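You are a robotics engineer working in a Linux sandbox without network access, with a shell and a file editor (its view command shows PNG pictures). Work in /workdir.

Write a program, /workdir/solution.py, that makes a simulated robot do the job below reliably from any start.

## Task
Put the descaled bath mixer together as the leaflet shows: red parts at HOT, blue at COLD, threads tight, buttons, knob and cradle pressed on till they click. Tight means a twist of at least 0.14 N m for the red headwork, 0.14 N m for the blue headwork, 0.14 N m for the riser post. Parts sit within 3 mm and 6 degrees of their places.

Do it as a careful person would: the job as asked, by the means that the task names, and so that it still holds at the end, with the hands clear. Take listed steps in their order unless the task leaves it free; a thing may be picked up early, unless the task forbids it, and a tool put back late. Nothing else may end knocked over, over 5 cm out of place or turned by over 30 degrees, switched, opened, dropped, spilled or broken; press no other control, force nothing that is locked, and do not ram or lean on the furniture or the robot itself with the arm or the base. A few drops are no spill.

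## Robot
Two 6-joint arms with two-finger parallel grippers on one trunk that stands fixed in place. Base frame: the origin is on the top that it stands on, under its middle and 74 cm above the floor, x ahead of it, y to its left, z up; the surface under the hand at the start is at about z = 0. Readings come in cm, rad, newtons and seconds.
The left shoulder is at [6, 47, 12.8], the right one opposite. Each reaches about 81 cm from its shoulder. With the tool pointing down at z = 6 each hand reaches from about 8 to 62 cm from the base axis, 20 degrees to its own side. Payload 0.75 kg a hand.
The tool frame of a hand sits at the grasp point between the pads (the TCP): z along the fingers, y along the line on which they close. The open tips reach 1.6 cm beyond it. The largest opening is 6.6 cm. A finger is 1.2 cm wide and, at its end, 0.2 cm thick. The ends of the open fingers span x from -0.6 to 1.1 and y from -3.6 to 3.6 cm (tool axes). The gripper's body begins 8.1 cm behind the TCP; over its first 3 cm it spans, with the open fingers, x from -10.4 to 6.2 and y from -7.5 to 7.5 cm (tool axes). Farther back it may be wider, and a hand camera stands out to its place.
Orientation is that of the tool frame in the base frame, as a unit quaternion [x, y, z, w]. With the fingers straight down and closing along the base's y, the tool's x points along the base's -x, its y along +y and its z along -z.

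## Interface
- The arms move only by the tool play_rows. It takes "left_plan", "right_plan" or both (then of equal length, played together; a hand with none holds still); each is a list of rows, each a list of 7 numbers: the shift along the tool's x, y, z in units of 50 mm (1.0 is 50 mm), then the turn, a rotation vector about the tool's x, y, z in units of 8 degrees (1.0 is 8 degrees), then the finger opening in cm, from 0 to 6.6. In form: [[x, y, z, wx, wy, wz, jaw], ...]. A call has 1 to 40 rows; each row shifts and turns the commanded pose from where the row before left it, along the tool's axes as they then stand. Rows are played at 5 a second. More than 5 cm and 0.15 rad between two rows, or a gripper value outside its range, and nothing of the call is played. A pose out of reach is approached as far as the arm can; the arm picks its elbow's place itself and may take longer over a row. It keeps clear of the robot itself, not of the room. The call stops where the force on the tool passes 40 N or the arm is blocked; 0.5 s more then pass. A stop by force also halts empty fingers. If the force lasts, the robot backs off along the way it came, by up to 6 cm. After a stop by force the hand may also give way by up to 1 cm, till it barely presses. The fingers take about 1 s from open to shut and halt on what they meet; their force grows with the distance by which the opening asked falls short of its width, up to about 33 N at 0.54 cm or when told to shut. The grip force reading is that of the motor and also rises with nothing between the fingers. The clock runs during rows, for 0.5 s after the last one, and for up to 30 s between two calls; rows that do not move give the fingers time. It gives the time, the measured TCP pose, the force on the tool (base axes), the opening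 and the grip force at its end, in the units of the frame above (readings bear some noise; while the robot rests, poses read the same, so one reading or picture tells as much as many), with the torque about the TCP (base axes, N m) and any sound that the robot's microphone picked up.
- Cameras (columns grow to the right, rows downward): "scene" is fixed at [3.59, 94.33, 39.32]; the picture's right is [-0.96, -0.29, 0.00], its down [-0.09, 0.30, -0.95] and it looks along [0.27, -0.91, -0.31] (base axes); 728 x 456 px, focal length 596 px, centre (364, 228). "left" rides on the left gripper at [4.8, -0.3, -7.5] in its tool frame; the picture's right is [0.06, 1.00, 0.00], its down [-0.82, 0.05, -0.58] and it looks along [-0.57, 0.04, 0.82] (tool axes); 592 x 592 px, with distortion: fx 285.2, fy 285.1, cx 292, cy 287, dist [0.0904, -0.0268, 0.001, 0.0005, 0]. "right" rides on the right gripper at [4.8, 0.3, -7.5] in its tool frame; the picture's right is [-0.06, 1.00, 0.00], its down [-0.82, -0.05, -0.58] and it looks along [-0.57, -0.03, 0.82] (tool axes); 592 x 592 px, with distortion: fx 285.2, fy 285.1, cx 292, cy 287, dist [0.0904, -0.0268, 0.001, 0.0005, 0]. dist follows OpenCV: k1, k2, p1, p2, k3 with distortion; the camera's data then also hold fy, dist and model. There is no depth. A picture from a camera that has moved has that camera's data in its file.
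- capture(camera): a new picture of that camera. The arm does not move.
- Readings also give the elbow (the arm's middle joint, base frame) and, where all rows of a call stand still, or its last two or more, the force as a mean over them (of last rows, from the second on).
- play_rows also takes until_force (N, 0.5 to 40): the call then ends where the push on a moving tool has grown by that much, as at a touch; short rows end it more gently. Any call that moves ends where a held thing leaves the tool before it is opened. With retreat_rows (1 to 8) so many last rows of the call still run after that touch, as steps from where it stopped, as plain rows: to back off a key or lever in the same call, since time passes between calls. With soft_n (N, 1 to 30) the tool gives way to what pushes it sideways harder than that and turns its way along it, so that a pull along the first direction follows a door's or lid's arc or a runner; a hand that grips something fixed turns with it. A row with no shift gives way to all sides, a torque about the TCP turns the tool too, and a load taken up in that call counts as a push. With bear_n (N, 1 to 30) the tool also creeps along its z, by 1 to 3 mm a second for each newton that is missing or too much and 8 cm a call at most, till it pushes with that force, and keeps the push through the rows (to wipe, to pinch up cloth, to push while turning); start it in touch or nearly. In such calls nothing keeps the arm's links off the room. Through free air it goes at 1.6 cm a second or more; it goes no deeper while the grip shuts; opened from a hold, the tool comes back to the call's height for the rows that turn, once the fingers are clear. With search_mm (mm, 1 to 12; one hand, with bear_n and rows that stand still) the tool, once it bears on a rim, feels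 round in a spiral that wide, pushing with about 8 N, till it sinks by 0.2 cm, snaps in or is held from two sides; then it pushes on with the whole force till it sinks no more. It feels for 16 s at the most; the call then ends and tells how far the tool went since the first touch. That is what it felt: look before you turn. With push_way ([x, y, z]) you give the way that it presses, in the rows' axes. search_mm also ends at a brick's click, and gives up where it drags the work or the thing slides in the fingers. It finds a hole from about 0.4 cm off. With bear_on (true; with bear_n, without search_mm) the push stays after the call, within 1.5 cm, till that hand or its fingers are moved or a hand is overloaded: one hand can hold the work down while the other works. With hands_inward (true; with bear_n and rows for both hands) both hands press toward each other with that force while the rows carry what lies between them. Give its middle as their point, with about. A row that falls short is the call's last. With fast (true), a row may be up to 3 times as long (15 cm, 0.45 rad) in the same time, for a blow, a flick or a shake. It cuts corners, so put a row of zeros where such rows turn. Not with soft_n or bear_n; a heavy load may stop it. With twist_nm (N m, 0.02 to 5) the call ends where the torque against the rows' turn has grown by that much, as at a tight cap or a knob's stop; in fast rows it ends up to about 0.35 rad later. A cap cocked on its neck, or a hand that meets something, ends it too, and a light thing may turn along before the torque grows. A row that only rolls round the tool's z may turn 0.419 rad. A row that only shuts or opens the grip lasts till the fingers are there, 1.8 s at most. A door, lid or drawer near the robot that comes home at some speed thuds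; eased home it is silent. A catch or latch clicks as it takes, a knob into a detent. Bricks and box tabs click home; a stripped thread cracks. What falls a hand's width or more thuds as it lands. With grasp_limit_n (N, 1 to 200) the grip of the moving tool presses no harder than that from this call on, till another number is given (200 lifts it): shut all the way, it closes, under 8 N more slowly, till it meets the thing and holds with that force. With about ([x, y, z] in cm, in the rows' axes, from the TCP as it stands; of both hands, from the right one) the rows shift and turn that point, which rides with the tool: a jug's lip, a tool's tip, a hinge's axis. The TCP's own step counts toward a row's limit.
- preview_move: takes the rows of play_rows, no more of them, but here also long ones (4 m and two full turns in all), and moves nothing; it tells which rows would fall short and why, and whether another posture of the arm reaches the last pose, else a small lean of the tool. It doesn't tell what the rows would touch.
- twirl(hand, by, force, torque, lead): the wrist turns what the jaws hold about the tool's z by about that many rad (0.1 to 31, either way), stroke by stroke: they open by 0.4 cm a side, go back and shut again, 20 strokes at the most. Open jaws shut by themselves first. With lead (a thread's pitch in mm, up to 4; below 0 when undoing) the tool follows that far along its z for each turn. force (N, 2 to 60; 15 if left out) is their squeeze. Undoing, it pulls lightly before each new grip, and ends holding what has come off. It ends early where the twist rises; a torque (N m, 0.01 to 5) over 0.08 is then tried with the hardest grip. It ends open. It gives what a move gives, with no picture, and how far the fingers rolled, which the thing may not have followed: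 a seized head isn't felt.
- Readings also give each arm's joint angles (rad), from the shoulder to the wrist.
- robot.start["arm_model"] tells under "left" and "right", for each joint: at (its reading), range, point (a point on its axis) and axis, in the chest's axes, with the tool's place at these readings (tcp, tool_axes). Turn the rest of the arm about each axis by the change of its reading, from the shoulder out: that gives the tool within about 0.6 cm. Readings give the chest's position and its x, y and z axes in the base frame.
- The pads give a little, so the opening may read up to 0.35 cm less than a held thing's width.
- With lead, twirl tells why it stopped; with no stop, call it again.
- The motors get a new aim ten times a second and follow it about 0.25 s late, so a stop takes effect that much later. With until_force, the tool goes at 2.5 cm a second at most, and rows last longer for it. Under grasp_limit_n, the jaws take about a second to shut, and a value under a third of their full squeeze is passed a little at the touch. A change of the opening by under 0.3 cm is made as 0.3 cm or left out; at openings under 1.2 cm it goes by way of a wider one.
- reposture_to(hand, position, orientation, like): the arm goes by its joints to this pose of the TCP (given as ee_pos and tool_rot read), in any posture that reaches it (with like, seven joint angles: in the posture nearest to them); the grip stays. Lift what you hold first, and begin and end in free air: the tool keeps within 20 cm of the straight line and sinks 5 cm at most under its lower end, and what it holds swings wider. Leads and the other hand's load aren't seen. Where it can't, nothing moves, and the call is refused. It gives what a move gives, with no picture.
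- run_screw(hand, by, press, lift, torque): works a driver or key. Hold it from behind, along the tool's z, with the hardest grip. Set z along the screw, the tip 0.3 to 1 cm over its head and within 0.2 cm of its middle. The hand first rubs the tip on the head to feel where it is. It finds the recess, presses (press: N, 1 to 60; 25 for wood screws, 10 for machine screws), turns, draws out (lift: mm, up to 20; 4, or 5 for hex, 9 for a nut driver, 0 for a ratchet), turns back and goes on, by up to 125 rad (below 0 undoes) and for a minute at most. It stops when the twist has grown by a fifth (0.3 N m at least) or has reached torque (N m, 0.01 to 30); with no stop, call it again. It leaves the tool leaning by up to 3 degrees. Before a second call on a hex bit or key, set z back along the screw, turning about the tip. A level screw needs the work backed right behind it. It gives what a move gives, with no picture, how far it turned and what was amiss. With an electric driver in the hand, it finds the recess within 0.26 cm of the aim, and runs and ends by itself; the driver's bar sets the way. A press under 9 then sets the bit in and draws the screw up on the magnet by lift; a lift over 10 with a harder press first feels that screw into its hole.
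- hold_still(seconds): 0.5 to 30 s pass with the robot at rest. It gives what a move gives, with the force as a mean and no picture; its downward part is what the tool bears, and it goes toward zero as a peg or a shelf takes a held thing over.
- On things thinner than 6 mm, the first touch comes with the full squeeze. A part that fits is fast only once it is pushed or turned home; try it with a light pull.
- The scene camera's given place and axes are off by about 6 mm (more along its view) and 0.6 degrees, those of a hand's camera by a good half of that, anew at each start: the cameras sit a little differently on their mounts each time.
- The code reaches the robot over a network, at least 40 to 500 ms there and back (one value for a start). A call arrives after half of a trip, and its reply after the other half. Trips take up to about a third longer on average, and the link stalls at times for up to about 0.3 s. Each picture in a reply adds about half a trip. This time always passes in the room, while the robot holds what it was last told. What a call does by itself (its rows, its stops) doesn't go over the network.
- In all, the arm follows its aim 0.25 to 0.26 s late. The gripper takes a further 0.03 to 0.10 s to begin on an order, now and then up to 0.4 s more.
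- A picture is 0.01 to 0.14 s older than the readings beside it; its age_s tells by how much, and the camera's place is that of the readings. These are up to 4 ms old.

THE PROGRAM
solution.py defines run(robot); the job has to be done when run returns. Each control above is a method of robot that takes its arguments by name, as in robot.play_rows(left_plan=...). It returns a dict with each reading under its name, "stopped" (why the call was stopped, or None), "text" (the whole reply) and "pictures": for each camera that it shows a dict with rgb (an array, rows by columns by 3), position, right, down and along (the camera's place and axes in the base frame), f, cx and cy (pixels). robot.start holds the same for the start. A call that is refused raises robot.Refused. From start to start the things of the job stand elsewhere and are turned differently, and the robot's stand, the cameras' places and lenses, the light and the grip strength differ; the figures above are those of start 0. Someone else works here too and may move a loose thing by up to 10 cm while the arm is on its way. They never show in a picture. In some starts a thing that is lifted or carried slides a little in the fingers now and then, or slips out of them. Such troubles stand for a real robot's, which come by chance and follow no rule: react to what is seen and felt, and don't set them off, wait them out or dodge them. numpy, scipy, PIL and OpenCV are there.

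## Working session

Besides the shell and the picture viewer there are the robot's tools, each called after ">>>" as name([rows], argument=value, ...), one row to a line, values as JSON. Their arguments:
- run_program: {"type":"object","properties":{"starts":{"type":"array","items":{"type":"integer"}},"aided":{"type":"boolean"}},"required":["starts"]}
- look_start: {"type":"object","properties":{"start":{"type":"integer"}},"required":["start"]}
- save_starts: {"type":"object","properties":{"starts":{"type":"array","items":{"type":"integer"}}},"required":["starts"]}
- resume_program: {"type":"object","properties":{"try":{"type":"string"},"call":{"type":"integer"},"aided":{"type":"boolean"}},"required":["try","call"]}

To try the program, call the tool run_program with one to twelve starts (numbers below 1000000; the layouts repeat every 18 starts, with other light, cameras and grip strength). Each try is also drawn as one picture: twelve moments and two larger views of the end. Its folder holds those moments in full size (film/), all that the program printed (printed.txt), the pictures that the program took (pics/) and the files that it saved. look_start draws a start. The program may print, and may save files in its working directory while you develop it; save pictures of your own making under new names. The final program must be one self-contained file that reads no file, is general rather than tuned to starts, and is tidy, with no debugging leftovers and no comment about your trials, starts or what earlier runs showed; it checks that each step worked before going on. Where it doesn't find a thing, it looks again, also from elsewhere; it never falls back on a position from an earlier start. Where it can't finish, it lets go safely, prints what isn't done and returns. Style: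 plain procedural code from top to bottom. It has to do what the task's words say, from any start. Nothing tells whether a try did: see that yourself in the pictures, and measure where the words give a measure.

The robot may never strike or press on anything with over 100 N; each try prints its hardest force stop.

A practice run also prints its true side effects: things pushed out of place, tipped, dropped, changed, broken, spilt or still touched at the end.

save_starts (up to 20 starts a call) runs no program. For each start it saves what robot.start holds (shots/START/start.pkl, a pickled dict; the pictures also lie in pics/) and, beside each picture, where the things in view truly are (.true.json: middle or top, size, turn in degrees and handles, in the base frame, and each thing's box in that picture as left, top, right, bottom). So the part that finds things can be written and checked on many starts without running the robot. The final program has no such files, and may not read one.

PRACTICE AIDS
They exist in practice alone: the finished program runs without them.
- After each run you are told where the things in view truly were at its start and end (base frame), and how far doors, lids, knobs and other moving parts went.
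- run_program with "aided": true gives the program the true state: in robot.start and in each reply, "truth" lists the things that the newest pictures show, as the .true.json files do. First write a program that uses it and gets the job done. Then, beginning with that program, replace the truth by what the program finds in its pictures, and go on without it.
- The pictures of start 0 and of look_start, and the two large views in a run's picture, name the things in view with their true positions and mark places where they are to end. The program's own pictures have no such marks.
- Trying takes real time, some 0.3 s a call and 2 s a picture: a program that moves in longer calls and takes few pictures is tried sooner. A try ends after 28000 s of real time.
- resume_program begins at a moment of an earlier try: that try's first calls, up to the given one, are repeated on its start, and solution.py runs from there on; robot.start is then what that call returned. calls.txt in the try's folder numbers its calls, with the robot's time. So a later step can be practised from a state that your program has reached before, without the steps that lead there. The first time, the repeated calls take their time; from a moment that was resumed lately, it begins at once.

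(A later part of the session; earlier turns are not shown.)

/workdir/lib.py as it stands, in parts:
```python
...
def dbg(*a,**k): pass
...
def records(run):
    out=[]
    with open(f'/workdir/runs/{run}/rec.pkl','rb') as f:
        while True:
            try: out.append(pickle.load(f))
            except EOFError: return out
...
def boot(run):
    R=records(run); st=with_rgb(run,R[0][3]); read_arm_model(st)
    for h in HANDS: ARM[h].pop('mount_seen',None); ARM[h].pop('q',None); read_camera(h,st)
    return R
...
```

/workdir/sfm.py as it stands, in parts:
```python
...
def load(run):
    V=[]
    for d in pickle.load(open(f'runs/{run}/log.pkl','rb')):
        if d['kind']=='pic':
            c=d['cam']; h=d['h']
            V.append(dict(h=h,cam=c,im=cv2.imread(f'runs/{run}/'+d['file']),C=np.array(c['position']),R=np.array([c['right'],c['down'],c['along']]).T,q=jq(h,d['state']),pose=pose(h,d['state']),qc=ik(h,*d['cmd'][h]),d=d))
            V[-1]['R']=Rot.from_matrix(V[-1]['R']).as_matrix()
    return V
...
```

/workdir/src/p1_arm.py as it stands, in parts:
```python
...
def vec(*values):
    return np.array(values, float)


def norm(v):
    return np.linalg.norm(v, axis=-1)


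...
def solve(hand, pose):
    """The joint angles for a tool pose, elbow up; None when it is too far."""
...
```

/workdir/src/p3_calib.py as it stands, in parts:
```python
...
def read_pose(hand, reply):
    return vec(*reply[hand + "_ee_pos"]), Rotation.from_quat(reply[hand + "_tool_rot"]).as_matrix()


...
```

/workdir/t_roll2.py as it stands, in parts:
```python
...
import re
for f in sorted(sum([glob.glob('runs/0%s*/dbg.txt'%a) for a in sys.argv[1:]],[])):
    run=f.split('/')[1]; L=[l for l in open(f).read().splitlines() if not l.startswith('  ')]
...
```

View /workdir/runs/026_start231/film.png

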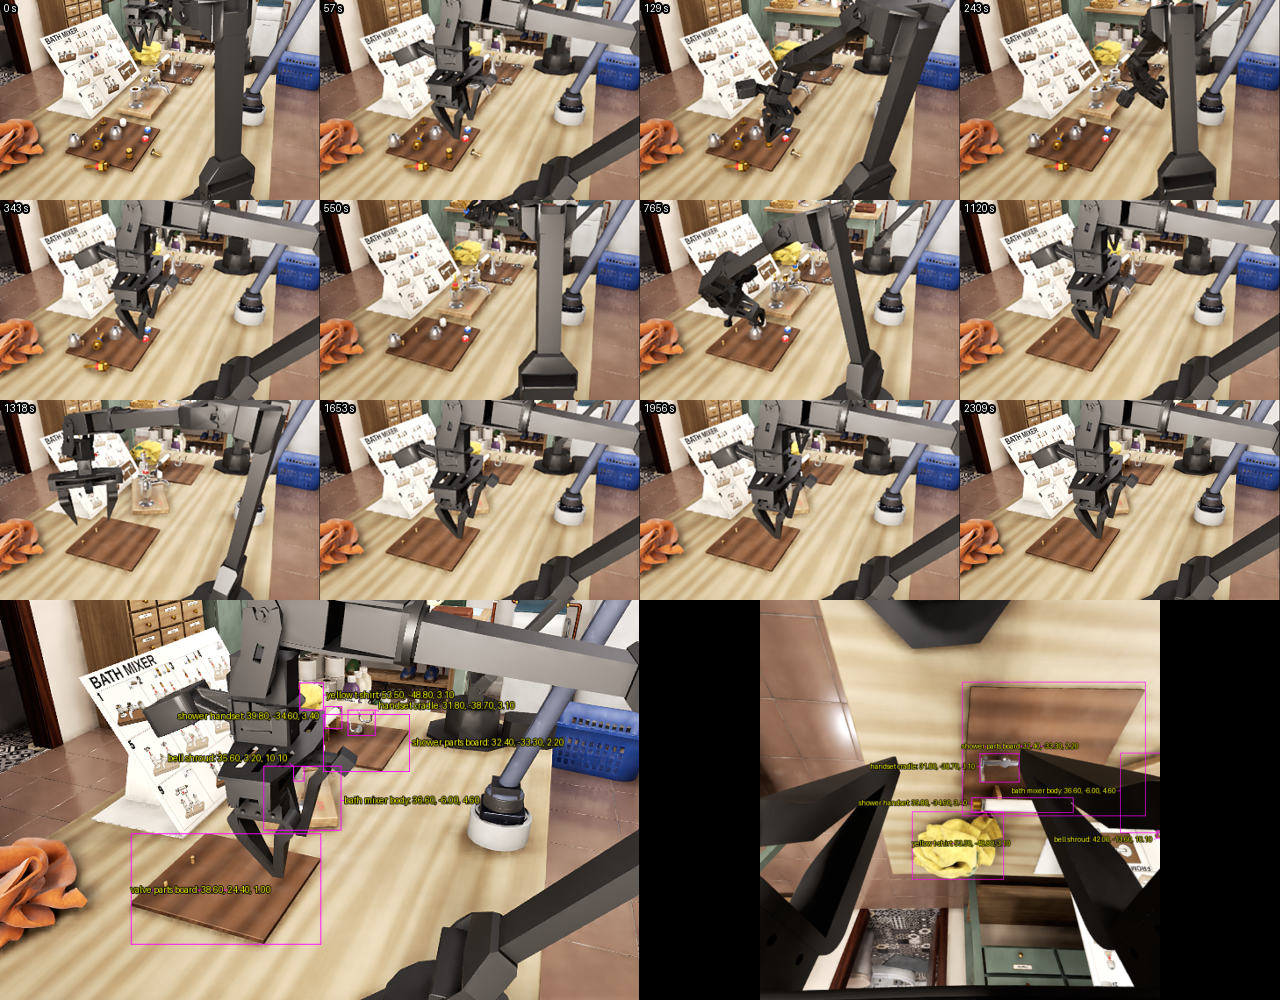

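View /workdir/runs/026_start234/film.png

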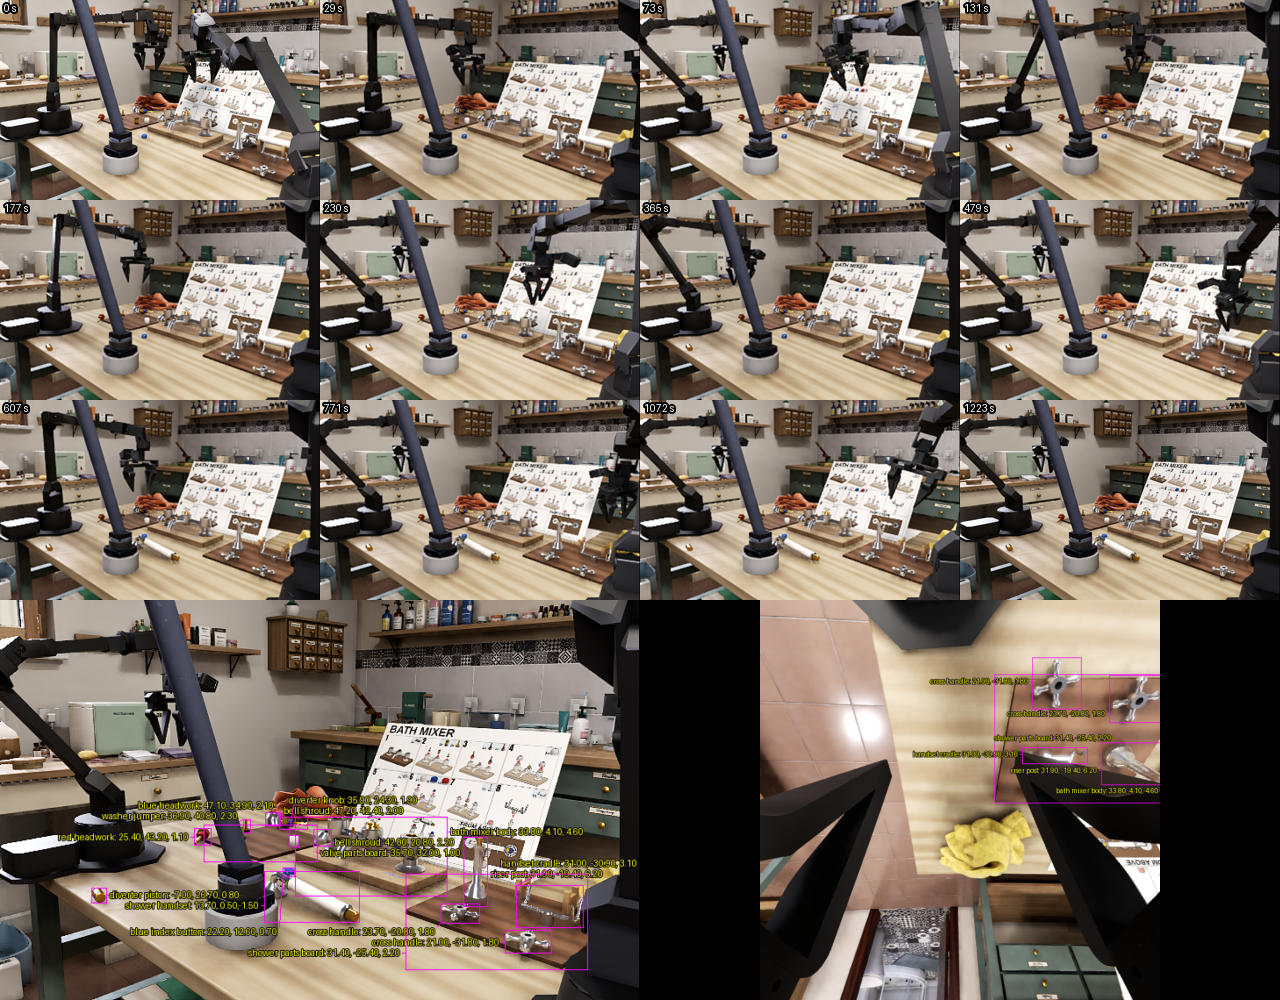

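```bash
cd /workdir; cat mont.py; ls runs/026_start231/pics | grep png | wc -l; awk '$4=="capture"{n++; print n, $1, $2}' runs/026_start231/calls.txt | awk '$3>1050 && $3<1420' | tr '\n' ';'; ls runs/026_start231/pics | head -8; cat runs/026_start231/pics/001_*.json | head -30; grep -v "play_rows$\|capture$" runs/026_start231/calls.txt | head
```

```text
import sys,cv2,numpy as np
def mont(files,out,cols=3,scale=1.0,labels=None):
    ims=[cv2.imread(f) if isinstance(f,str) else f for f in files]
    ims=[cv2.resize(i,None,fx=scale,fy=scale,interpolation=cv2.INTER_AREA if scale<1 else cv2.INTER_CUBIC) for i in ims]
    h=max(i.shape[0] for i in ims); w=max(i.shape[1] for i in ims)
    rows=(len(ims)+cols-1)//cols
    M=np.zeros((rows*h,cols*w,3),np.uint8)
    for k,i in enumerate(ims):
        M[k//cols*h:k//cols*h+i.shape[0],k%cols*w:k%cols*w+i.shape[1]]=i
        lab=labels[k] if labels else (files[k].split('/')[-1] if isinstance(files[k],str) else str(k))
        cv2.putText(M,lab,(k%cols*w+3,k//cols*h+14),0,0.45,(0,255,255),1)
    cv2.imwrite(out,M)
if __name__=='__main__':
    mont(sys.argv[4:],sys.argv[1],int(sys.argv[2]),float(sys.argv[3]))
257
105 472 1060.0;106 480 1081.3;107 482 1084.4;108 486 1090.1;109 492 1098.2;110 496 1104.3;111 499 1117.7;112 507 1130.0;113 508 1130.7;114 510 1138.3;115 516 1152.0;116 518 1155.5;117 526 1168.1;118 528 1175.4;119 531 1179.5;120 538 1197.5;121 546 1215.4;122 554 1234.3;123 559 1251.2;124 561 1255.4;125 563 1259.2;126 565 1263.3;127 568 1303.0;128 570 1308.4;129 572 1313.9;130 574 1318.6;131 576 1324.1;132 578 1329.7;133 580 1333.6;134 582 1338.5;135 584 1343.3;136 587 1352.2;137 589 1357.7;138 591 1363.2;139 593 1367.7;140 595 1373.1;141 597 1378.7;142 599 1382.5;143 601 1387.4;144 603 1392.2;000_left.json
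000_left.png
000_right.json
000_right.png
000_scene.json
000_scene.png
004_left.json
004_left.pngcat: 'runs/026_start231/pics/001_*.json': No such file or directory
```

```bash
cd /workdir; ls runs/026_start231/pics | grep png | sort -n | sed -n 116,130p | tr '\n' ' '; F=$(ls runs/026_start231/pics | grep png | sort -n | sed -n 118,129p | sed 's#^#runs/026_start231/pics/#'); python3 mont.py v/a.png 4 0.65 $F; sed -n 515,568p runs/026_start231/calls.txt | awk '{printf "%s:%s%s ", $1,$2,($4=="capture"?"C":"")}'
```

```text
557_right.png 559_right.png 565_right.png 567_right.png 575_right.png 577_right.png 581_right.png 588_right.png 596_right.png 604_right.png 610_right.png 612_right.png 614_right.png 616_right.png 619_left.png 515:1151.6 516:1152.0C 517:1155.1 518:1155.5C 519:1158.0 520:1159.4 521:1161.1 522:1162.8 523:1163.9 524:1165.8 525:1167.7 526:1168.1C 527:1175.0 528:1175.4C 529:1177.7 530:1179.2 531:1179.5C 532:1182.5 533:1184.2 534:1185.5 535:1190.3 536:1192.2 537:1197.2 538:1197.5C 539:1199.1 540:1200.4 541:1202.2 542:1203.5 543:1208.4 544:1210.1 545:1215.0 546:1215.4C 547:1217.1 548:1218.4 549:1219.9 550:1221.2 551:1227.4 552:1228.9 553:1233.8 554:1234.3C 555:1236.2 556:1238.2 557:1248.9 558:1250.9 559:1251.2C 560:1255.0 561:1255.4C 562:1258.8 563:1259.2C 564:1262.9 565:1263.3C 566:1299.6 567:1302.6 568:1303.0C 
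```

View /workdir/v/a.png

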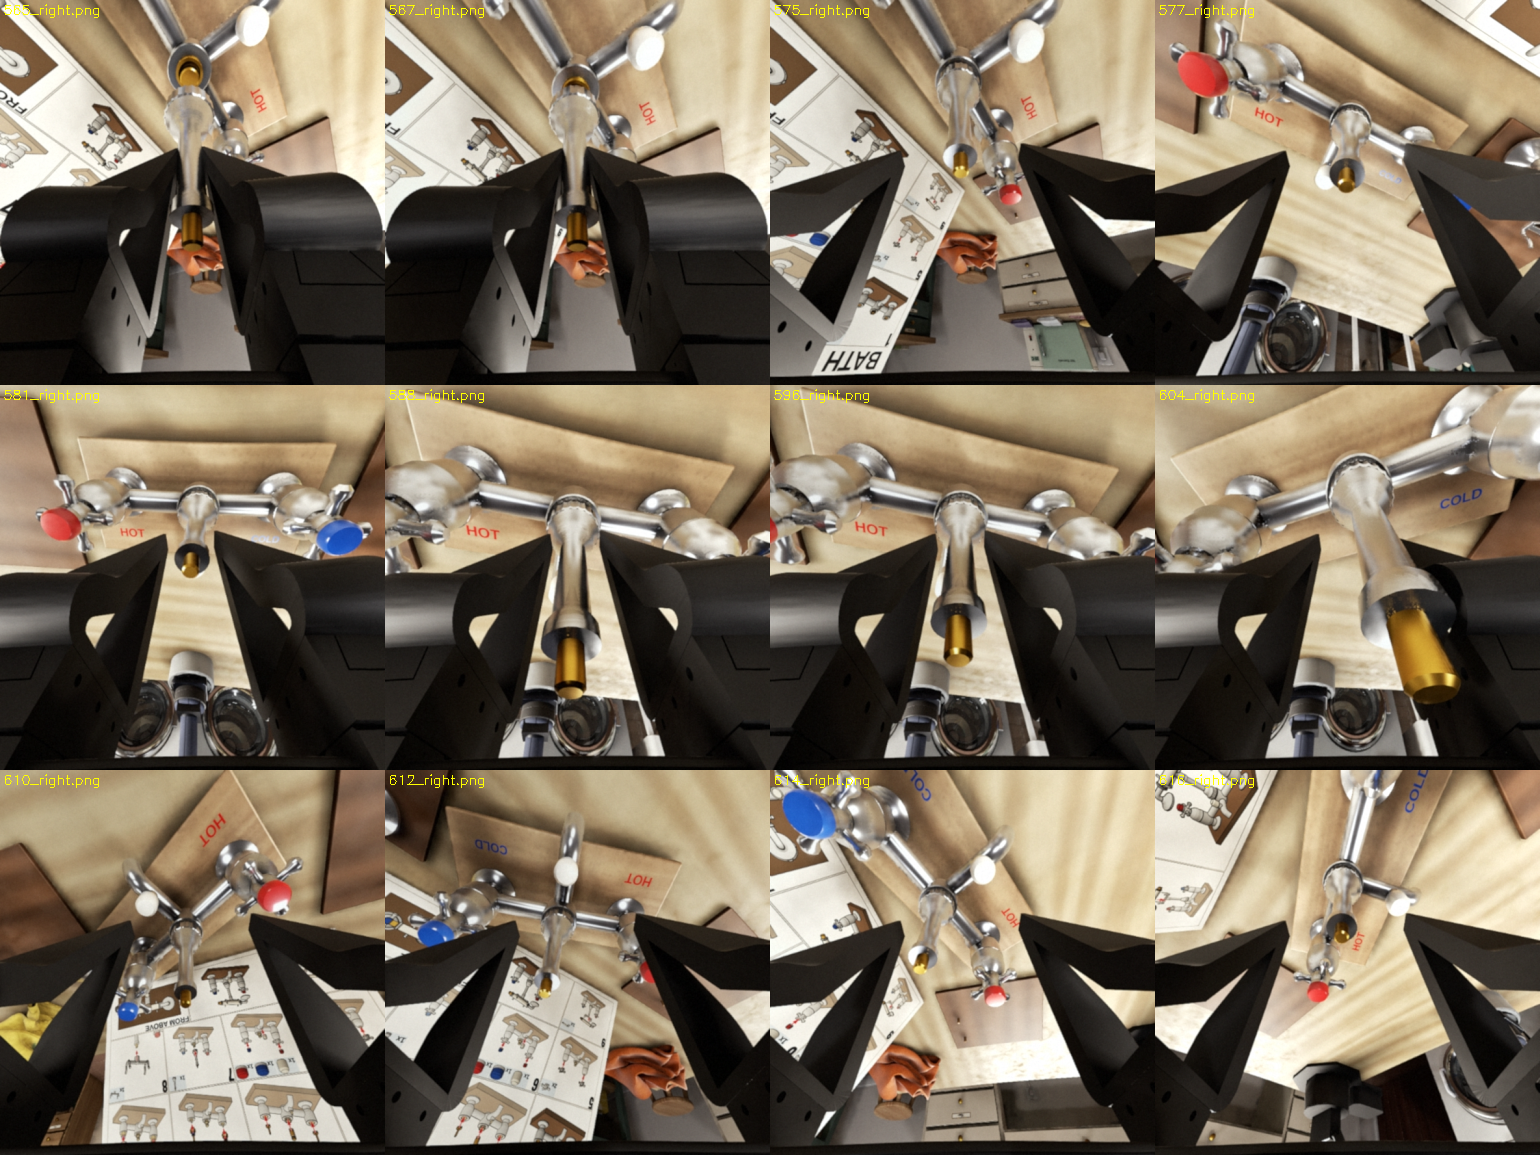

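```bash
cd /workdir; for n in 577 581 588 596 604; do python3 -c "
import json;d=json.load(open('runs/026_start231/pics/${n}_right.json'));print($n,d['position'],d['right'],d['along'])"; done; cat runs/026_start231/pics/604_right.json; python3 mont.py v/a.png 3 0.9 runs/026_start231/pics/{588,596,604}_right.png; sed -n 140,167p src/p4_shapes.py; cat src/p5_fit.py
```

```text
577 [41.75, -2.03, 25.73] [0.3608, -0.9326, -0.0079] [-0.4641, -0.1721, -0.8688]
581 [42.01, -4.02, 25.72] [-0.0615, -0.997, -0.0474] [-0.4996, 0.0719, -0.8633]
588 [42.59, -3.0, 20.6] [0.0959, -0.995, 0.0283] [-0.5456, -0.0763, -0.8346]
596 [42.29, -2.9, 21.15] [0.1126, -0.9935, 0.0174] [-0.5332, -0.0753, -0.8426]
604 [41.64, -3.39, 19.47] [0.077, -0.9948, 0.0666] [-0.5738, -0.0989, -0.813]
{"position": [41.64, -3.39, 19.47], "right": [0.077, -0.9948, 0.0666], "down": [-0.8154, -0.0244, 0.5784], "along": [-0.5738, -0.0989, -0.813], "f": 285.2, "cx": 292.0, "cy": 287.0, "fy": 285.1, "dist": [0.0904, -0.0268, 0.001, 0.0005, 0], "model": "radial", "age_s": 0.031}                  (0.63, -1.1)], (vec(-9.1, 0, 0), EYE))
    return joined(grip, head, *tube([(-7.6, 0, 0), (-8.65, 0, -0.15), (-9.1, 0, -1.1)], 0.63))


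def mixer_shape():
    """COLD is at +x and the spout points to -y."""
    port = lathe([(2.6, 2, CHROME), (2.6, 2.35, CHROME), (1.35, 3.15, CHROME), (1.35, 4.15, CHROME), (2.05, 5.7, CHROME),
                  (2.05, 8.47, CHROME), (1.06, 8.47, BORE), (1.06, 6, BORE), (0, 6)], (vec(9, 0, 0), EYE))
    centre = lathe([(1.2, 4.2, CHROME), (1.96, 4.8, CHROME), (1.96, 8.27, CHROME), (1.23, 8.27, BRASS), (1.23, 9.08, BRASS),
                    (0.94, 9.08, BORE), (0.94, 7, BORE), (0, 7)])
    pin = lathe([(0.8, 7, CHROME), (0.8, 8.1, CHROME), (0.29, 8.1, BRASS), (0.29, 9.2, BRASS), (0, 9.2)],
                (vec(0, -5.6, 0), EYE), circle(16))
    spout = tube([(0, -1.8, 5.7), (0, -6.7, 6.3), (0, -8.1, 6.0), (0, -8.85, 4.55)], 1.05)
    board = block((-13.5, -7.68, 0), (13.5, 5.3, BOARD_TOP), WOOD, 1)
    return joined(centre, pin, board, *spout, *copies([port] + tube([(2, 0, 5.74), (7, 0, 5.74)], 1.1), 2))


def mat_shape(width, *fittings):
    return joined(block((-10.5, -width / 2, 0), (10.5, width / 2, MAT_TOP), MAT, 1), *fittings)


def pegged_mat_shape():
    return mat_shape(20, *[lathe([(0.3, 0.8, WOOD), (0.3, 2, WOOD), (0, 2)], (vec(7.5, y, 0), EYE), circle(8))
                           for y in (-1.5, 5.5)])


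def blocked_mat_shape():
    return mat_shape(24, *[block((5.5, y - 0.4, 0.8), (9.5, y + 0.4, 4.3), WOOD, 0.5) for y in (-5.8, 1.9)])


# ---------------------------------------------------------------- fitting shapes to pictures

FINGER_EDGES = (((0.83, 0.15, 1.6), (1.57, 1.66, -2.0), 14), ((-0.16, 0, 1.6), (-2.31, 0.58, -4.5), 20),
                ((0.83, 0, 1.6), (-0.16, 0, 1.6), 6))
FINGER_HULLS = (((0.83, 0, 1.6), (-0.16, 0, 1.6), (0.83, 0.15, 1.6), (2.1, 0.57, -4.4), (2.1, 2.66, -4.4),
                 (-3.2, 0.8, -7), (-3.2, 2.7, -7)),
                ((2.1, 0.57, -4.4), (2.1, 2.7, -4.4), (3.1, 0.7, -5.3), (3.1, 2.7, -5.3), (2.8, 0.7, -7.5), (2.8, 2.9, -7.5),
                 (-3.2, 0.8, -7), (-3.2, 2.9, -7), (-3.2, 0.3, -8.1), (-3.2, 2.9, -8.1)))


def on_finger(points, side, opening):
    return (np.array(points, float) + vec(0, opening / 2, 0)) * vec(1, side, 1)


def clear_pixels(view):
    """Where the picture shows the room, not the hand's own fingers."""
    if "clear" not in view:
        hidden = np.uint8(~ARM[view["hand"]]["inside"])
        for hull in FINGER_HULLS:
            for side in (-1, 1):
                pixels = project(view, local(camera_mount(view["hand"]), on_finger(hull, side, view["jaw"])))[0]
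                cv2.fillConvexPoly(hidden, cv2.convexHull(np.int32(pixels.round())), 1)
        view["clear"] = cv2.dilate(hidden, np.ones((5, 5), np.uint8)) == 0
    return view["clear"]


def pick(image, pixels):
    """The image's values at these pixels; zero outside it."""
    x, y = np.moveaxis(np.int32(pixels + 0.5), -1, 0)
    inside = (x >= 0) & (y >= 0) & (x < image.shape[1]) & (y < image.shape[0])
    values = image[y * inside, x * inside]
    values[~inside] = 0
    return values


def draw(view, shape, pose):
    """For each pixel, one more than the number of the quad seen there; and which quads face the camera."""
    seen = chain(inverse(view["camera"]), pose)
    pixels, depth = project(view, carry(seen, shape["quads"]))
    sightlines = shape["centres"] - inverse(seen)[0]
    front = (sightlines * shape["normals"]).sum(1) < 0
    order = np.flatnonzero(front & (shape["stuff"] != WOOD) & (shape["stuff"] != MAT) & (depth.min(1) > 1))
    order = order[np.argsort(-depth[order].mean(1))]
    image = np.zeros(view["rgb"].shape[:2], np.uint16)
    for number, corners in zip(order.tolist(), np.int32(pixels[order] * 16)):
        cv2.fillConvexPoly(image, corners, number + 1, shift=4)
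    return image, front, np.r_[1e3, depth.mean(1)]


def behind(view, things):
    """The view, with the depth from which on these things hide others."""
    depth = np.full(view["rgb"].shape[:2], 1e3, np.float32)
    for thing in things:
        image, _, depths = draw(view, thing["shape"], thing["pose"])
        depth = np.minimum(depth, np.float32(depths)[image])
    return dict(view, depth=depth)


def outline_points(view, shape, pose):
    """The shape's visible edges, but for creases in glare: their numbers, middles in the picture, normals and lengths."""
    image, front, depths = draw(view, shape, pose)
    one, two = front[shape["sides"]].T
    edges = np.flatnonzero((one != two) | (shape["crisp"] & one))
    ends, depth = project(view, local(view["camera"], carry(pose, shape["ends"][edges])))
    middle, way = ends.mean(1), ends[:, 1] - ends[:, 0]
    across = unit(way[:, ::-1] * vec(1, -1))
    cover = np.max([depths[pick(image, middle + k * across)] for k in (-1, 0, 1)], 0)
    if "depth" in view:
        cover = np.minimum(cover, pick(view["depth"], middle))
    good = (depth.min(1) > 2) & (depth.mean(1) < cover + 0.3) & (norm(way) > 0.7)
    glared = (one & two & np.equal(*shape["stuff"][shape["sides"]].T))[edges]
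    for k in (-2, 2):
        good &= pick(clear_pixels(view), middle + k * across)
        glared &= pick(view["rgb"], middle + k * across).min(1) > 225
    good &= ~glared
    return edges[good], middle[good], across[good], norm(way)[good]


def edge_peaks(rgb, middles, across, reach):
    """Searches across each edge; gives the offsets of the steps in colour there, and how clear they are."""
    offsets = np.arange(-reach - 1, reach + 1.1, 0.5)
    beside = across[:, ::-1] * vec(1, -1)
    lines = [middles[:, None] + offsets[:, None] * across[:, None] + k * beside[:, None] for k in (-1.5, 0, 1.5)]
    lines = [cv2.remap(rgb, np.float32(line), None, cv2.INTER_CUBIC).astype(np.float32) for line in lines]
    mean = cv2.blur(sum(lines) / 3, (3, 1))
    step = norm(mean[:, 2:] - mean[:, :-2]) - norm(lines[2] - lines[0])[:, 1:-1] / 6
    step /= 5 + 0.06 * mean[:, 1:-1].mean(2)
    left, mid, right = step[:, :-2], step[:, 1:-1], step[:, 2:]
    clear = np.where((mid > left) & (mid >= right) & (mid > 0), mid ** 2 / (1 + mid ** 2), 0)
    where = offsets[2:-2] + 0.25 * (right - left) / np.maximum(2 * mid - left - right, 1e-6)
    best = np.argsort(-clear, 1)[:, :3 + int(reach / 2)]
    return np.take_along_axis(where, best, 1), np.take_along_axis(clear, best, 1)


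def pixel_slopes(view, points, across):
    """How fast points move across their edges in the picture as they move in the base frame."""
    p = local(view["camera"], points)
    slopes = np.c_[across, -(across * p[:, :2]).sum(1) / p[:, 2]] / p[:, 2:]
    return ARM[view["hand"]]["f"] * slopes @ view["camera"][1].T


def weigh_peaks(where, clear, expected, width):
    """For each edge: how far its peaks lie from where it is expected, and how much to trust that."""
    miss = where - expected[:, None]
    share = clear * np.exp(-0.5 * (miss / width[:, None]) ** 2)
    total = share.sum(1)
    return (share * miss).sum(1) / (total + 1e-9), total / (total + 0.25)


def fit(shape, pose, views, spread, reaches=(0.3, 0.12), prior=None, shake=0.04):
    """Moves a shape onto the edges in the pictures.

    spread is how far (shift, turn) it may well lie from the prior pose, reaches how far each pass searches,
    shake how far each picture may be off by itself, besides a doubt about the distance that it tells.
    Gives the pose and the share of its edges that were found.
    """
    prior = pose if prior is None else prior
    firmness = np.diag(np.array(spread, float) ** -2) if np.ndim(spread) == 1 else np.linalg.inv(spread)
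    for reach in reaches:
        found = []
        for view in views:
            edges, middles, across, lengths = outline_points(view, shape, pose)
            if len(edges) < 8:
                continue
            points = carry(pose, shape["ends"][edges].mean(1))
            slopes = pixel_slopes(view, points, across)
            scale = norm(slopes)
            peaks = edge_peaks(view["rgb"], middles, across, int(np.clip(1.6 * reach * np.median(scale), 3, 30)))
            ray = 0.6 * (points.mean(0) - view["camera"][0]) / norm(middles.std(0))
            found.append((np.c_[slopes, np.cross(points - pose[0], slopes)], scale, np.minimum(lengths, 8) / 8, *peaks,
                          np.linalg.inv(shake ** 2 * EYE + np.outer(ray, ray))))
        if not found:
            return pose, 0.0
        step, own = np.zeros(6), np.zeros((len(found), 3))
        for shrink in np.geomspace(0.7, 0.25, 7):
            H, g, hit, keep = firmness.copy(), firmness @ (gap(prior, pose) - step), 0, []
            for (J, scale, size, where, clear, steadiness), shift in zip(found, own):
                width = np.maximum(shrink * reach * scale, 0.7)
                miss, trust = weigh_peaks(where, clear, J @ step + J[:, :3] @ shift, width)
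                weighted = J.T * size * trust / (0.5 * width.mean()) ** 2
                Hv, gv = weighted @ J, weighted @ (miss + J[:, :3] @ shift)
                give = np.linalg.inv(Hv[:3, :3] + steadiness)
                H += Hv - Hv[:, :3] @ give @ Hv[:3]
                g += gv - Hv[:, :3] @ give @ gv[:3]
                hit += size @ trust
                keep.append((give, Hv[:3], gv[:3]))
            change = np.linalg.solve(H, g)
            step += change
            own = [give @ (gv - Hv @ change) for give, Hv, gv in keep]
        pose = nudged(pose, step)
    return pose, hit / sum(item[2].sum() for item in found)


def sight_fingers(hand, views):
    """Finds where the camera sits on its hand from the outline of the open fingers."""
    arm = ARM[hand]
    rgb = np.maximum(np.median([view["rgb"] for view in views], 0), 60).astype(np.uint8)
    ends = np.vstack([np.stack([line[1:-2], line[2:-1]], 1) for line in (np.linspace(a, b, n + 3) for a, b, n in FINGER_EDGES)])
    ends = np.vstack([on_finger(ends, side, views[0]["jaw"]) for side in (-1, 1)])
    value, firmness = arm["cal"][18:], np.diag(CAL_SPREAD[18:] ** -2)
    for reach in (20, 10, 5, 3):
        view = {"hand": hand, "camera": nudged(arm["mount"], value)}
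        pixels = project(view, local(view["camera"], ends))[0]
        across = unit((pixels[:, 1] - pixels[:, 0])[:, ::-1] * vec(1, -1))
        where, clear = edge_peaks(rgb, pixels.mean(1), across, reach)
        clear *= (clear > 0.6) & pick(arm["inside"], pixels.mean(1))[:, None]
        slopes = -pixel_slopes(view, ends.mean(1), across)
        J, step = np.c_[slopes, np.cross(ends.mean(1) - view["camera"][0], slopes)], np.zeros(6)
        for width in np.geomspace(0.6 * reach, 0.25 * reach, 4):
            miss, trust = weigh_peaks(where, clear, J @ step, np.full(len(J), width))
            H = J.T * trust @ J / (0.7 * width) ** 2
            step += np.linalg.solve(H + firmness, J.T @ (trust * miss) / (0.7 * width) ** 2 - firmness @ (value + step))
        value = value + step
    if trust.mean() > 0.35:
        arm["mount_seen"] = value, H + firmness
    dbg("fingers", hand, value[:3], np.degrees(value[3:]), trust.mean())  #DEV
```

View /workdir/v/a.png

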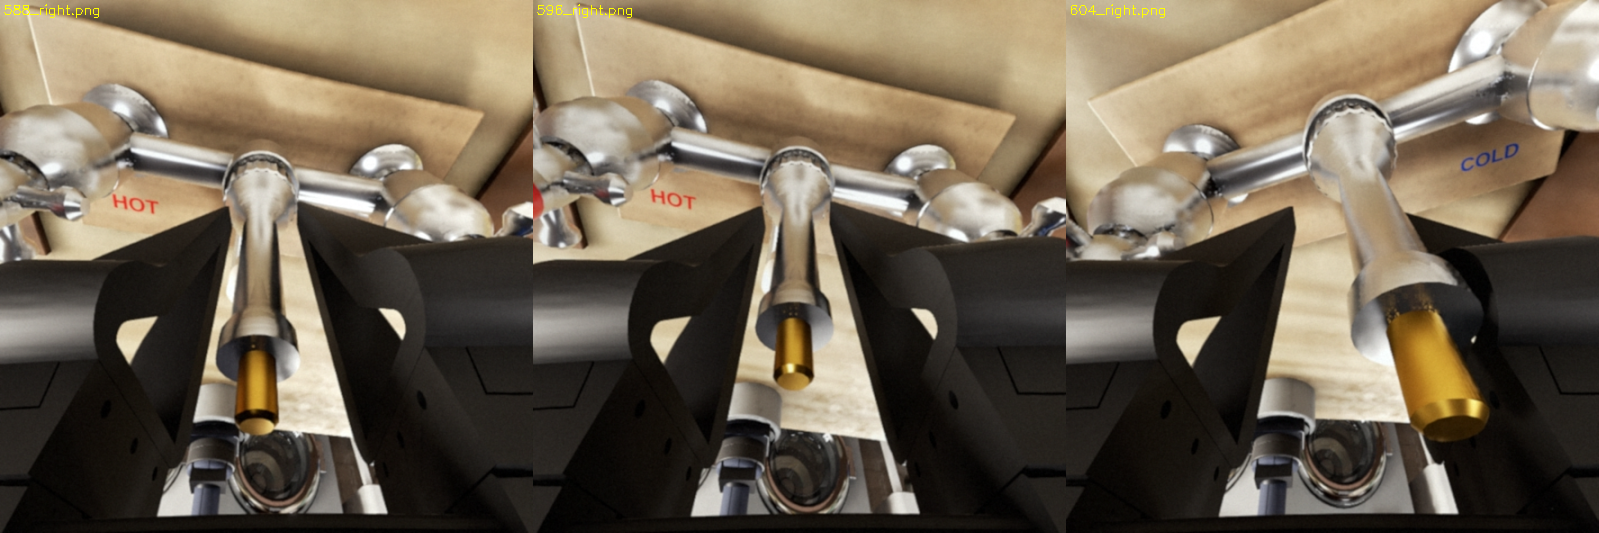

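```bash
cd /workdir; cat > t_sag.py <<'EOF'
from lib import *
import re
for f in sorted(sum([glob.glob('runs/0%s*/dbg.txt'%a) for a in sys.argv[1:]],[])):
    run=f.split('/')[1]; L=[l for l in open(f).read().splitlines() if not l.startswith('  ')]
    R={r[0]:r for r in records(run)}
    S=[i for i,l in enumerate(L) if 'SCREW' in l]
    if len(S)<3: continue
    i=S[-1]; hand=L[i].split()[3]; out=[]
    for l in L[i:]:
        if '] stroke' in l:
            n=int(l.split()[0][1:]); c=max(k for k in R if k<n and R[k][1]=='capture'); c2=min(k for k in R if k>n and R[k][1]=='capture')
            d=vec(*R[c2][3][hand+'_ee_pos'])-R[n][3][hand+'_ee_pos']; e=vec(*R[n+2][3][hand+'_ee_pos'])-R[n][3][hand+'_ee_pos']
            out.append('%.1f/%.1f(%.1f)'%(e[2],d[2],norm(d[:2])))
    print(run[:3]+run[9:],hand[0],re.sub(' +',' ',L[i].split(hand)[1]),' '.join(out))
EOF
python3 t_sag.py 18 22 25
```

```text
Traceback (most recent call last):
  File "/workdir/t_sag.py", line 12, in <module>
    d=vec(*R[c2][3][hand+'_ee_pos'])-R[n][3][hand+'_ee_pos']; e=vec(*R[n+2][3][hand+'_ee_pos'])-R[n][3][hand+'_ee_pos']
           ~~~~~~~~^^^^^^^^^^^^^^^^
KeyError: 'left_ee_pos'
```

```bash
cd /workdir; sed -i "s/R\[c2\]\[3\]/R[c2-1][3]/" t_sag.py; python3 t_sag.py 18 22 25
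```

```text
0181021 l  0.952 [-2.62 2.88] -0.1/-0.5(0.1) -0.1/0.1(0.1) -0.1/-0.8(0.2) -0.0/0.4(0.2) 0.0/3.3(0.3)
018192 r  0.553 [-2.62 2.88] -0.1/0.0(0.1) -0.1/-0.2(0.1) -0.2/0.0(0.0) -0.1/-0.2(0.1) 0.0/0.2(0.1) -0.0/3.2(0.2)
018193 l  0.554 [-2.62 2.88] -0.2/0.3(0.1) -0.1/0.2(0.1) -0.2/-0.3(0.1) -0.1/0.4(0.1) 0.0/3.4(0.1)
018194 r  0.591 [-2.62 2.88] -0.1/-0.4(0.2) -0.1/-0.1(0.2) -0.1/0.1(0.3) -0.1/-0.4(0.2) -0.0/0.3(0.1) -0.0/3.2(0.0)
018195 r  0.788 [-2.62 2.88] -0.1/-0.2(0.1) 0.0/2.9(0.0)
018196 r  0.566 [-2.62 2.88] -0.1/-0.4(0.2) -0.2/-0.2(0.1) -0.0/-0.1(0.0) 0.1/0.7(0.3) 0.0/3.8(0.2)
018197 l  2.55 [-2.62 2.88] 0.0/-0.2(0.1) 0.0/3.0(0.1)
018200 r  0.563 [-2.62 2.88] -0.2/-0.4(0.0) -0.1/-0.1(0.0) -0.1/-0.1(0.2) -0.1/-0.2(0.2) 0.0/0.3(0.1) 0.0/3.2(0.1)
018204 r  0.561 [-2.62 2.88] -0.1/-0.3(0.1) -0.1/-0.1(0.1) -0.1/-0.3(0.1) -0.0/-0.1(0.0) 0.0/0.5(0.0) -0.0/3.3(0.1)
0183040 r  0.558 [-2.62 2.88] -0.1/0.2(0.2) -0.1/-0.1(0.2) -0.1/-0.0(0.2) -0.0/0.4(0.5) 0.0/3.4(0.2)
022216 l  1.06 [-2.62 2.88] -0.2/-0.2(0.0) -0.1/-0.3(0.1) -0.1/-0.0(0.2) -0.1/0.6(0.3) -0.0/3.1(0.1)
022217 l  0.968 [-2.62 2.88] -0.1/0.1(0.1) -0.2/-0.4(0.1) -0.1/-0.3(0.3) -0.0/0.8(0.1) 0.0/3.1(0.1)
022219 l  1.09 [-2.62 2.88] -0.2/-0.6(0.1) -0.0/-0.3(0.1) -0.1/0.1(0.1) -0.1/-0.2(0.1) -0.0/3.1(0.1)
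022220 l  0.991 [-2.62 2.88] -0.1/-0.5(0.1) -0.1/0.0(0.1) -0.1/0.2(0.2) -0.1/0.6(0.4) -0.0/3.1(0.2)
022221 l  1.4 [-2.62 2.88] -0.2/-0.2(0.1) -0.1/0.1(0.1) -0.1/-0.6(0.1) -0.0/0.2(0.1) 0.0/-0.1(0.0) 0.0/1.1(0.0) 0.0/3.1(0.0)
022222 r  0.556 [-2.62 2.88] -0.1/-0.2(0.1) -0.1/-0.1(0.0) -0.1/-0.3(0.1) -0.0/0.3(0.1) 0.0/3.5(0.1)
022223 r  3.4 [-2.62 2.88] -0.1/-0.1(0.0) -0.1/-0.1(0.1) -0.2/-0.1(0.1) -0.0/0.2(0.0) 0.0/0.0(0.1) 0.0/3.0(0.1)
022224 l  0.915 [-2.62 2.88] -0.1/-0.3(0.2) -0.1/-0.1(0.1) -0.0/-0.3(0.1) -0.1/-0.2(0.0) -0.0/0.0(0.1) -0.0/3.0(0.2)
022225 l  0.965 [-2.62 2.88] -0.1/-0.1(0.2) -0.2/-0.3(0.1) -0.1/0.0(0.1) -0.1/0.2(0.1) 0.0/3.1(0.1)
022226 l  0.953 [-2.62 2.88] -0.1/-0.0(0.2) -0.1/-0.5(0.1) -0.1/0.1(0.1) -0.1/0.4(0.2) -0.0/3.2(0.1)
022227 l  0.597 [-2.62 2.88] -0.1/-0.4(0.1) -0.1/0.2(0.1) -0.1/-0.0(0.1) -0.1/-0.0(0.1) 0.0/0.5(0.0) 0.0/3.4(0.1)
```

```bash
cd /workdir; cat > t_x.py <<'EOF'
from lib import *
run=sys.argv[1]; L=[l for l in open(f'runs/{run}/dbg.txt').read().splitlines() if not l.startswith('  ')]
l=[l for l in L if 'SCREW' in l][-1]; n0=int(l.split()[0][1:]); hand=l.split()[3]
R={r[0]:r for r in boot(run)}
for n in range(n0+2,n0+int(sys.argv[2])):
    _,name,k,d,_=R[n]
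    if name!='play_rows': print(n,name); continue
    if hand+'_plan' not in k: continue
    P=np.array(k[hand+'_plan']); q=solve(hand,read_pose(hand,d))
    print(n,len(P),P[:,:3].sum(0)*50,P[:,3:6].sum(0)*8,P[-1,6],'|',d[hand+'_ee_pos'],np.round(q*1000).astype(int),d[hand+'_ft_force'])
print(R[n0+9][3]['text'])
EOF
python3 t_x.py 018_start1021 34 | sed -E 's/\[ +/[/g; s/ +/ /g'
```

```text
488 23 [156.63 -256.96 78.58] [4.5 1.96 -94.35] 6.6 | [35.1, 3.96, 17.85] [-990 498 1028 35 1494 -2614] [-3.7, 5.1, -0.5]
489 capture
490 2 [0. 0. 0.] [0. 0. 0.] 2.7 | [35.14, 3.89, 17.91] [-989 498 1027 34 1492 -2613] [-3.4, 4.6, -1.9]
491 3 [0. 0. 0.] [0. 0. 18.41] 2.7 | [35.21, 3.76, 17.74] [-991 506 1019 38 1493 -2305] [-3.6, 5.7, -2.3]
492 capture
493 8 [-1.63 4.55 45.05] [-4.58 -3.13 -0.36] 2.7 | [35.09, 3.61, 13.61] [-990 583 1021 25 1499 -2301] [-0.1, -0.4, 1.4]
494 2 [0. 0. 0.] [0. 0. 0.] 0.0 | [35.18, 3.59, 13.69] [-989 584 1017 25 1500 -2300] [-1.5, 2.4, 8.7]
495 2 [1.22 -1.41 -0.41] [0.4 0.35 -0. ] 0.0 | [35.18, 3.59, 13.73] [-989 584 1016 25 1502 -2300] [-3.9, 5.2, 4.5]
496 19 [0. 0. 0.] [0. -0. 296.76] 0.0 | [35.17, 3.58, 13.58] [-988 589 1012 23 1506 2868] [-4.2, 6.8, 1.5]
497 2 [0. 0. 0.] [0. 0. 0.] 2.7 | [35.25, 3.45, 13.53] [-988 589 1013 23 1497 2871] [-1.3, 2.6, 0.9]
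498 20 [0. 0. 0.] [-0. 0. -300.2] 2.7 | [35.17, 3.52, 13.2] [-989 591 1021 24 1494 -2356] [-3.9, 5.9, -1.4]
499 capture
500 2 [-1.19 -0.67 -21.27] [1.89 1.54 -0.03] 2.7 | [35.18, 3.54, 13.38] [-990 589 1019 26 1496 -2356] [1.7, -0.8, -1.7]
501 2 [-0.58 0.51 -1.97] [0.17 0.17 -0. ] 2.7 | [35.2, 3.57, 13.87] [-990 580 1017 29 1499 -2355] [4.5, -6.8, 1.3]
502 2 [0. 0. 0.] [0. 0. 0.] 0.0 | [35.17, 3.53, 13.97] [-990 575 1023 25 1492 -2356] [4.4, -5.6, 1.2]
503 2 [0.19 0.07 2.53] [0.03 0.08 0.01] 0.0 | [35.17, 3.54, 13.97] [-990 574 1026 28 1489 -2357] [3.2, -4.9, 1.7]
504 20 [0. 0. 0.] [0. 0. 300.06] 0.0 | [35.16, 3.59, 13.9] [-990 566 1042 27 1474 2868] [2.0, -3.5, -8.2]
505 2 [0. 0. 0.] [0. 0. 0.] 2.7 | [35.12, 3.68, 13.9] [-989 565 1042 26 1478 2875] [-0.7, 1.8, -3.1]
506 20 [0. 0. 0.] [0. -0. -300.41] 2.7 | [35.22, 3.6, 14.03] [-989 567 1035 28 1480 -2363] [2.2, -5.3, 0.0]
507 capture
508 3 [0.26 1.44 20.85] [-1.81 -1.56 0.04] 2.7 | [35.19, 3.58, 13.62] [-989 573 1039 26 1476 -2363] [-1.7, 1.4, 0.4]
509 2 [-0.6 0.66 2.23] [-0.47 -0.48 0. ] 2.7 | [35.15, 3.64, 13.32] [-989 579 1038 27 1481 -2362] [-0.2, 0.3, 1.8]
510 2 [0. 0. 0.] [0. 0. 0.] 0.0 | [35.17, 3.64, 13.36] [-989 578 1039 27 1480 -2363] [-0.5, 1.8, 10.8]
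511 2 [-0.84 0.89 3.79] [-0.1 -0.12 0.02] 0.0 | [35.17, 3.63, 13.36] [-988 578 1038 25 1480 -2364] [0.3, -0.1, 11.8]
512 20 [0. 0. 0.] [0. -0. 300.44] 0.0 | [35.13, 3.62, 13.27] [-989 577 1044 24 1474 2871] [-3.3, 4.2, 3.0]
513 2 [0. 0. 0.] [0. 0. 0.] 2.7 | [35.12, 3.65, 12.75] [-988 589 1039 24 1481 2873] [-3.1, 4.5, -0.7]
514 20 [0. 0. 0.] [-0. 0. -300.09] 2.7 | [35.02, 3.74, 12.58] [-989 590 1044 23 1482 -2359] [-0.6, 0.8, 0.2]
515 capture
516 3 [0.44 -1.96 -25.44] [1.86 1.66 -0.07] 2.7 | [35.11, 3.71, 13.12] [-989 586 1031 25 1492 -2358] [0.1, 0.8, -2.0]
517 2 [-0.04 0.11 1.6 ] [0.24 0.24 -0.29] 2.7 | [35.17, 3.58, 13.39] [-990 578 1037 27 1479 -2368] [3.9, -6.4, 0.2]
518 2 [0. 0. 0.] [0. 0. 0.] 0.0 | [35.17, 3.59, 13.38] [-990 578 1038 27 1478 -2368] [0.8, -2.4, 0.7]
time: 1027.4
left_ee_pos: [35.18, 3.59, 13.69]
left_tool_rot: [-0.609, 0.793, -0.021, 0.011]
left_ft_force: [-1.5, 2.4, 8.7]
left_mean force: [-1.04, 1.94, 7.12]
left_torque: [-0.08, -0.12, -0.02]
left_opening: 1.33
left_grasp_force: 33.4
left_joint angles: [0.988, 0.583, 0.0, 1.019, -0.024, 1.497, 2.3]
left_elbow: [17.79, 29.11, 34.6]
right_ee_pos: [21.96, -45.47, 23.94]
right_tool_rot: [-0.014, 0.999, 0.028, 0.006]
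right_ft_force: [2.9, 0.5, 2.0]
right_mean force: [2.92, 0.72, 2.07]
right_torque: [-0.01, -0.06, 0.0]
right_opening: 6.55
right_grasp_force: 0.0
right_joint angles: [0.026, -0.67, 0.0, 2.112, 0.056, 1.688, 0.003]
right_elbow: [-8.01, -47.4, 40.01]
left joints allow a turn about the tool's z of: [5.236, -0.698]
chest position: [0.01, -0.0, 12.81]
chest axes: [[1.0, 0.0, 0.0001], [0.0, 1.0, 0.0], [-0.0001, 0.0, 1.0]]
```

```bash
cd /workdir; sed -n 1,75p src/p3_calib.py; grep -n -A16 "def survey_poses" src/*.py; sed -n 80,120p lib.py
```

```text
# ---------------------------------------------------------------- pictures and self-calibration

CAL_SPREAD = np.r_[0.02, 0.02, 0.02, 0.07, 0.04, 0.07,
                   1e-5, 0.002, 0.005, 0.012, 0.012, 1e-5,
                   [0.0015] * 6, [0.3] * 3, [0.004] * 3]
VIEW_SPREAD = np.r_[[0.04] * 3, [0.0015] * 3]


def read_pose(hand, reply):
    return vec(*reply[hand + "_ee_pos"]), Rotation.from_quat(reply[hand + "_tool_rot"]).as_matrix()


def picture_pose(picture):
    axes = np.array([picture["right"], picture["down"], picture["along"]]).T
    return vec(*picture["position"]), Rotation.from_matrix(axes).as_matrix()


def read_camera(hand, start):
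    picture = start["pictures"][hand]
    height, width = picture["rgb"].shape[:2]
    K = np.array([[picture["f"], 0, picture["cx"]], [0, picture.get("fy", picture["f"]), picture["cy"]], [0, 0, 1]])
    ideal = K.copy()
    ideal[1, 1] = K[0, 0]
    maps = cv2.initUndistortRectifyMap(K, vec(*picture.get("dist", [0] * 5)), None, ideal, (width, height), cv2.CV_32FC1)
    ARM[hand].update(
        mount=chain(inverse(read_pose(hand, start)), picture_pose(picture)), f=K[0, 0], centre=K[:2, 2], maps=maps,
        inside=(maps[0] > 2) & (maps[0] < width - 3) & (maps[1] > 2) & (maps[1] < height - 3))


def make_view(hand, picture, jaw):
    arm = ARM[hand]
    view = {"hand": hand, "jaw": jaw, "play": arm["play"].copy(),
            "q": solve(hand, chain(picture_pose(picture), inverse(arm["mount"]))),
            "rgb": cv2.remap(picture["rgb"], *arm["maps"], cv2.INTER_CUBIC, borderMode=cv2.BORDER_REPLICATE)}
    view["camera"] = expected_camera(view)
    return view


def expected_camera(view):
    return chain(true_tool(view["hand"], view["q"], view["play"]), camera_mount(view["hand"]))


def project(view, points):
    """Pixels and depths of points that are given in the camera's frame."""
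    arm = ARM[view["hand"]]
    depth = np.maximum(points[..., 2], 0.5)
    return arm["f"] * points[..., :2] / depth[..., None] + arm["centre"], depth


def sight(view, pixels):
    """The directions in which pixels look, in the base frame."""
    arm = ARM[view["hand"]]
    flat = (pixels - arm["centre"]) / arm["f"]
    return unit(np.concatenate([flat, np.ones_like(flat[..., :1])], -1) @ view["camera"][1].T)


def find_features(view):
    grey = cv2.cvtColor(view["rgb"], cv2.COLOR_RGB2GRAY)
    free = cv2.erode(clear_pixels(view).astype(np.uint8), np.ones((21, 21), np.uint8))
    spots, looks = cv2.SIFT_create(1500, contrastThreshold=0.012).detectAndCompute(grey, free)
    view["spots"] = np.array([spot.pt for spot in spots]) - 0.25
    view["looks"] = np.sqrt(looks / looks.sum(1, keepdims=True))


def match_features(a, b):
    alike = a["looks"] @ b["looks"].T
    i, j = np.arange(len(alike)), alike.argmax(1)
    best, mutual = alike[i, j], alike.argmax(0)[j] == i
    alike[i, j] = 0
    good = mutual & (1 - best < 0.64 * (1 - alike.max(1)))
    return i[good], j[good]


src/p3_calib.py:213:def survey_poses(hand):
src/p3_calib.py-214-    """Views over the hand's half of the table that also work all of its joints."""
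src/p3_calib.py-215-    s = np.sign(ARM[hand]["shoulder"][1])
src/p3_calib.py-216-    return [camera_at(hand, vec(x, s * y, z), *np.radians([s * yaw, lean, s * side]))
src/p3_calib.py-217-            for x, y, z, yaw, lean, side in SURVEY]
    if fresh or not os.path.exists(f):
        calibrate(V); pickle.dump(({h:ARM[h]['cal'] for h in HANDS},[v['camera'] for v in V],JOB['cloud']),open(f,'wb'))
    cal,cams,JOB['cloud']=pickle.load(open(f,'rb'))
    for h in HANDS: ARM[h]['cal']=cal[h]
    for v,c in zip(V,cams): v['camera']=c
    return V

def load_state(run,n):
    """THINGS, cal and level as they were at the last look up to call n"""
    boot(run); k=[k for m,kind,k in stashes(run) if kind=='view' and m<=n][-1]
    for h in HANDS: ARM[h]['cal']=k['cal'][h]
    JOB['level']=k['level']; THINGS[:]=[new_thing(a,p) for a,p in k['things'] if a in KINDS]
    return k

def load_snap(run,n=None):
    """ARM, THINGS, JOB from the last state snapshot up to call n; gives the step"""
    boot(run); f=[f for f in sorted(glob.glob(f'/workdir/runs/{run}/state*.pkl')) if n is None or int(f[-8:-4])<=n][-1]
    A,T,J,k,m=pickle.load(open(f,'rb'))
    for h in HANDS: ARM[h].update(A[h])
    for t in T: t['shape']=t['shape'] or KINDS[t['kind']][0]
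    THINGS[:]=T; JOB.update(J); return STEPS[k]
```

>>> save_starts(starts=[231,234])

```text
shots/231: start.pkl, pics/000_scene.true.json, pics/000_right.true.json, pics/000_left.true.json
shots/234: start.pkl, pics/000_scene.true.json, pics/000_right.true.json, pics/000_left.true.json
```

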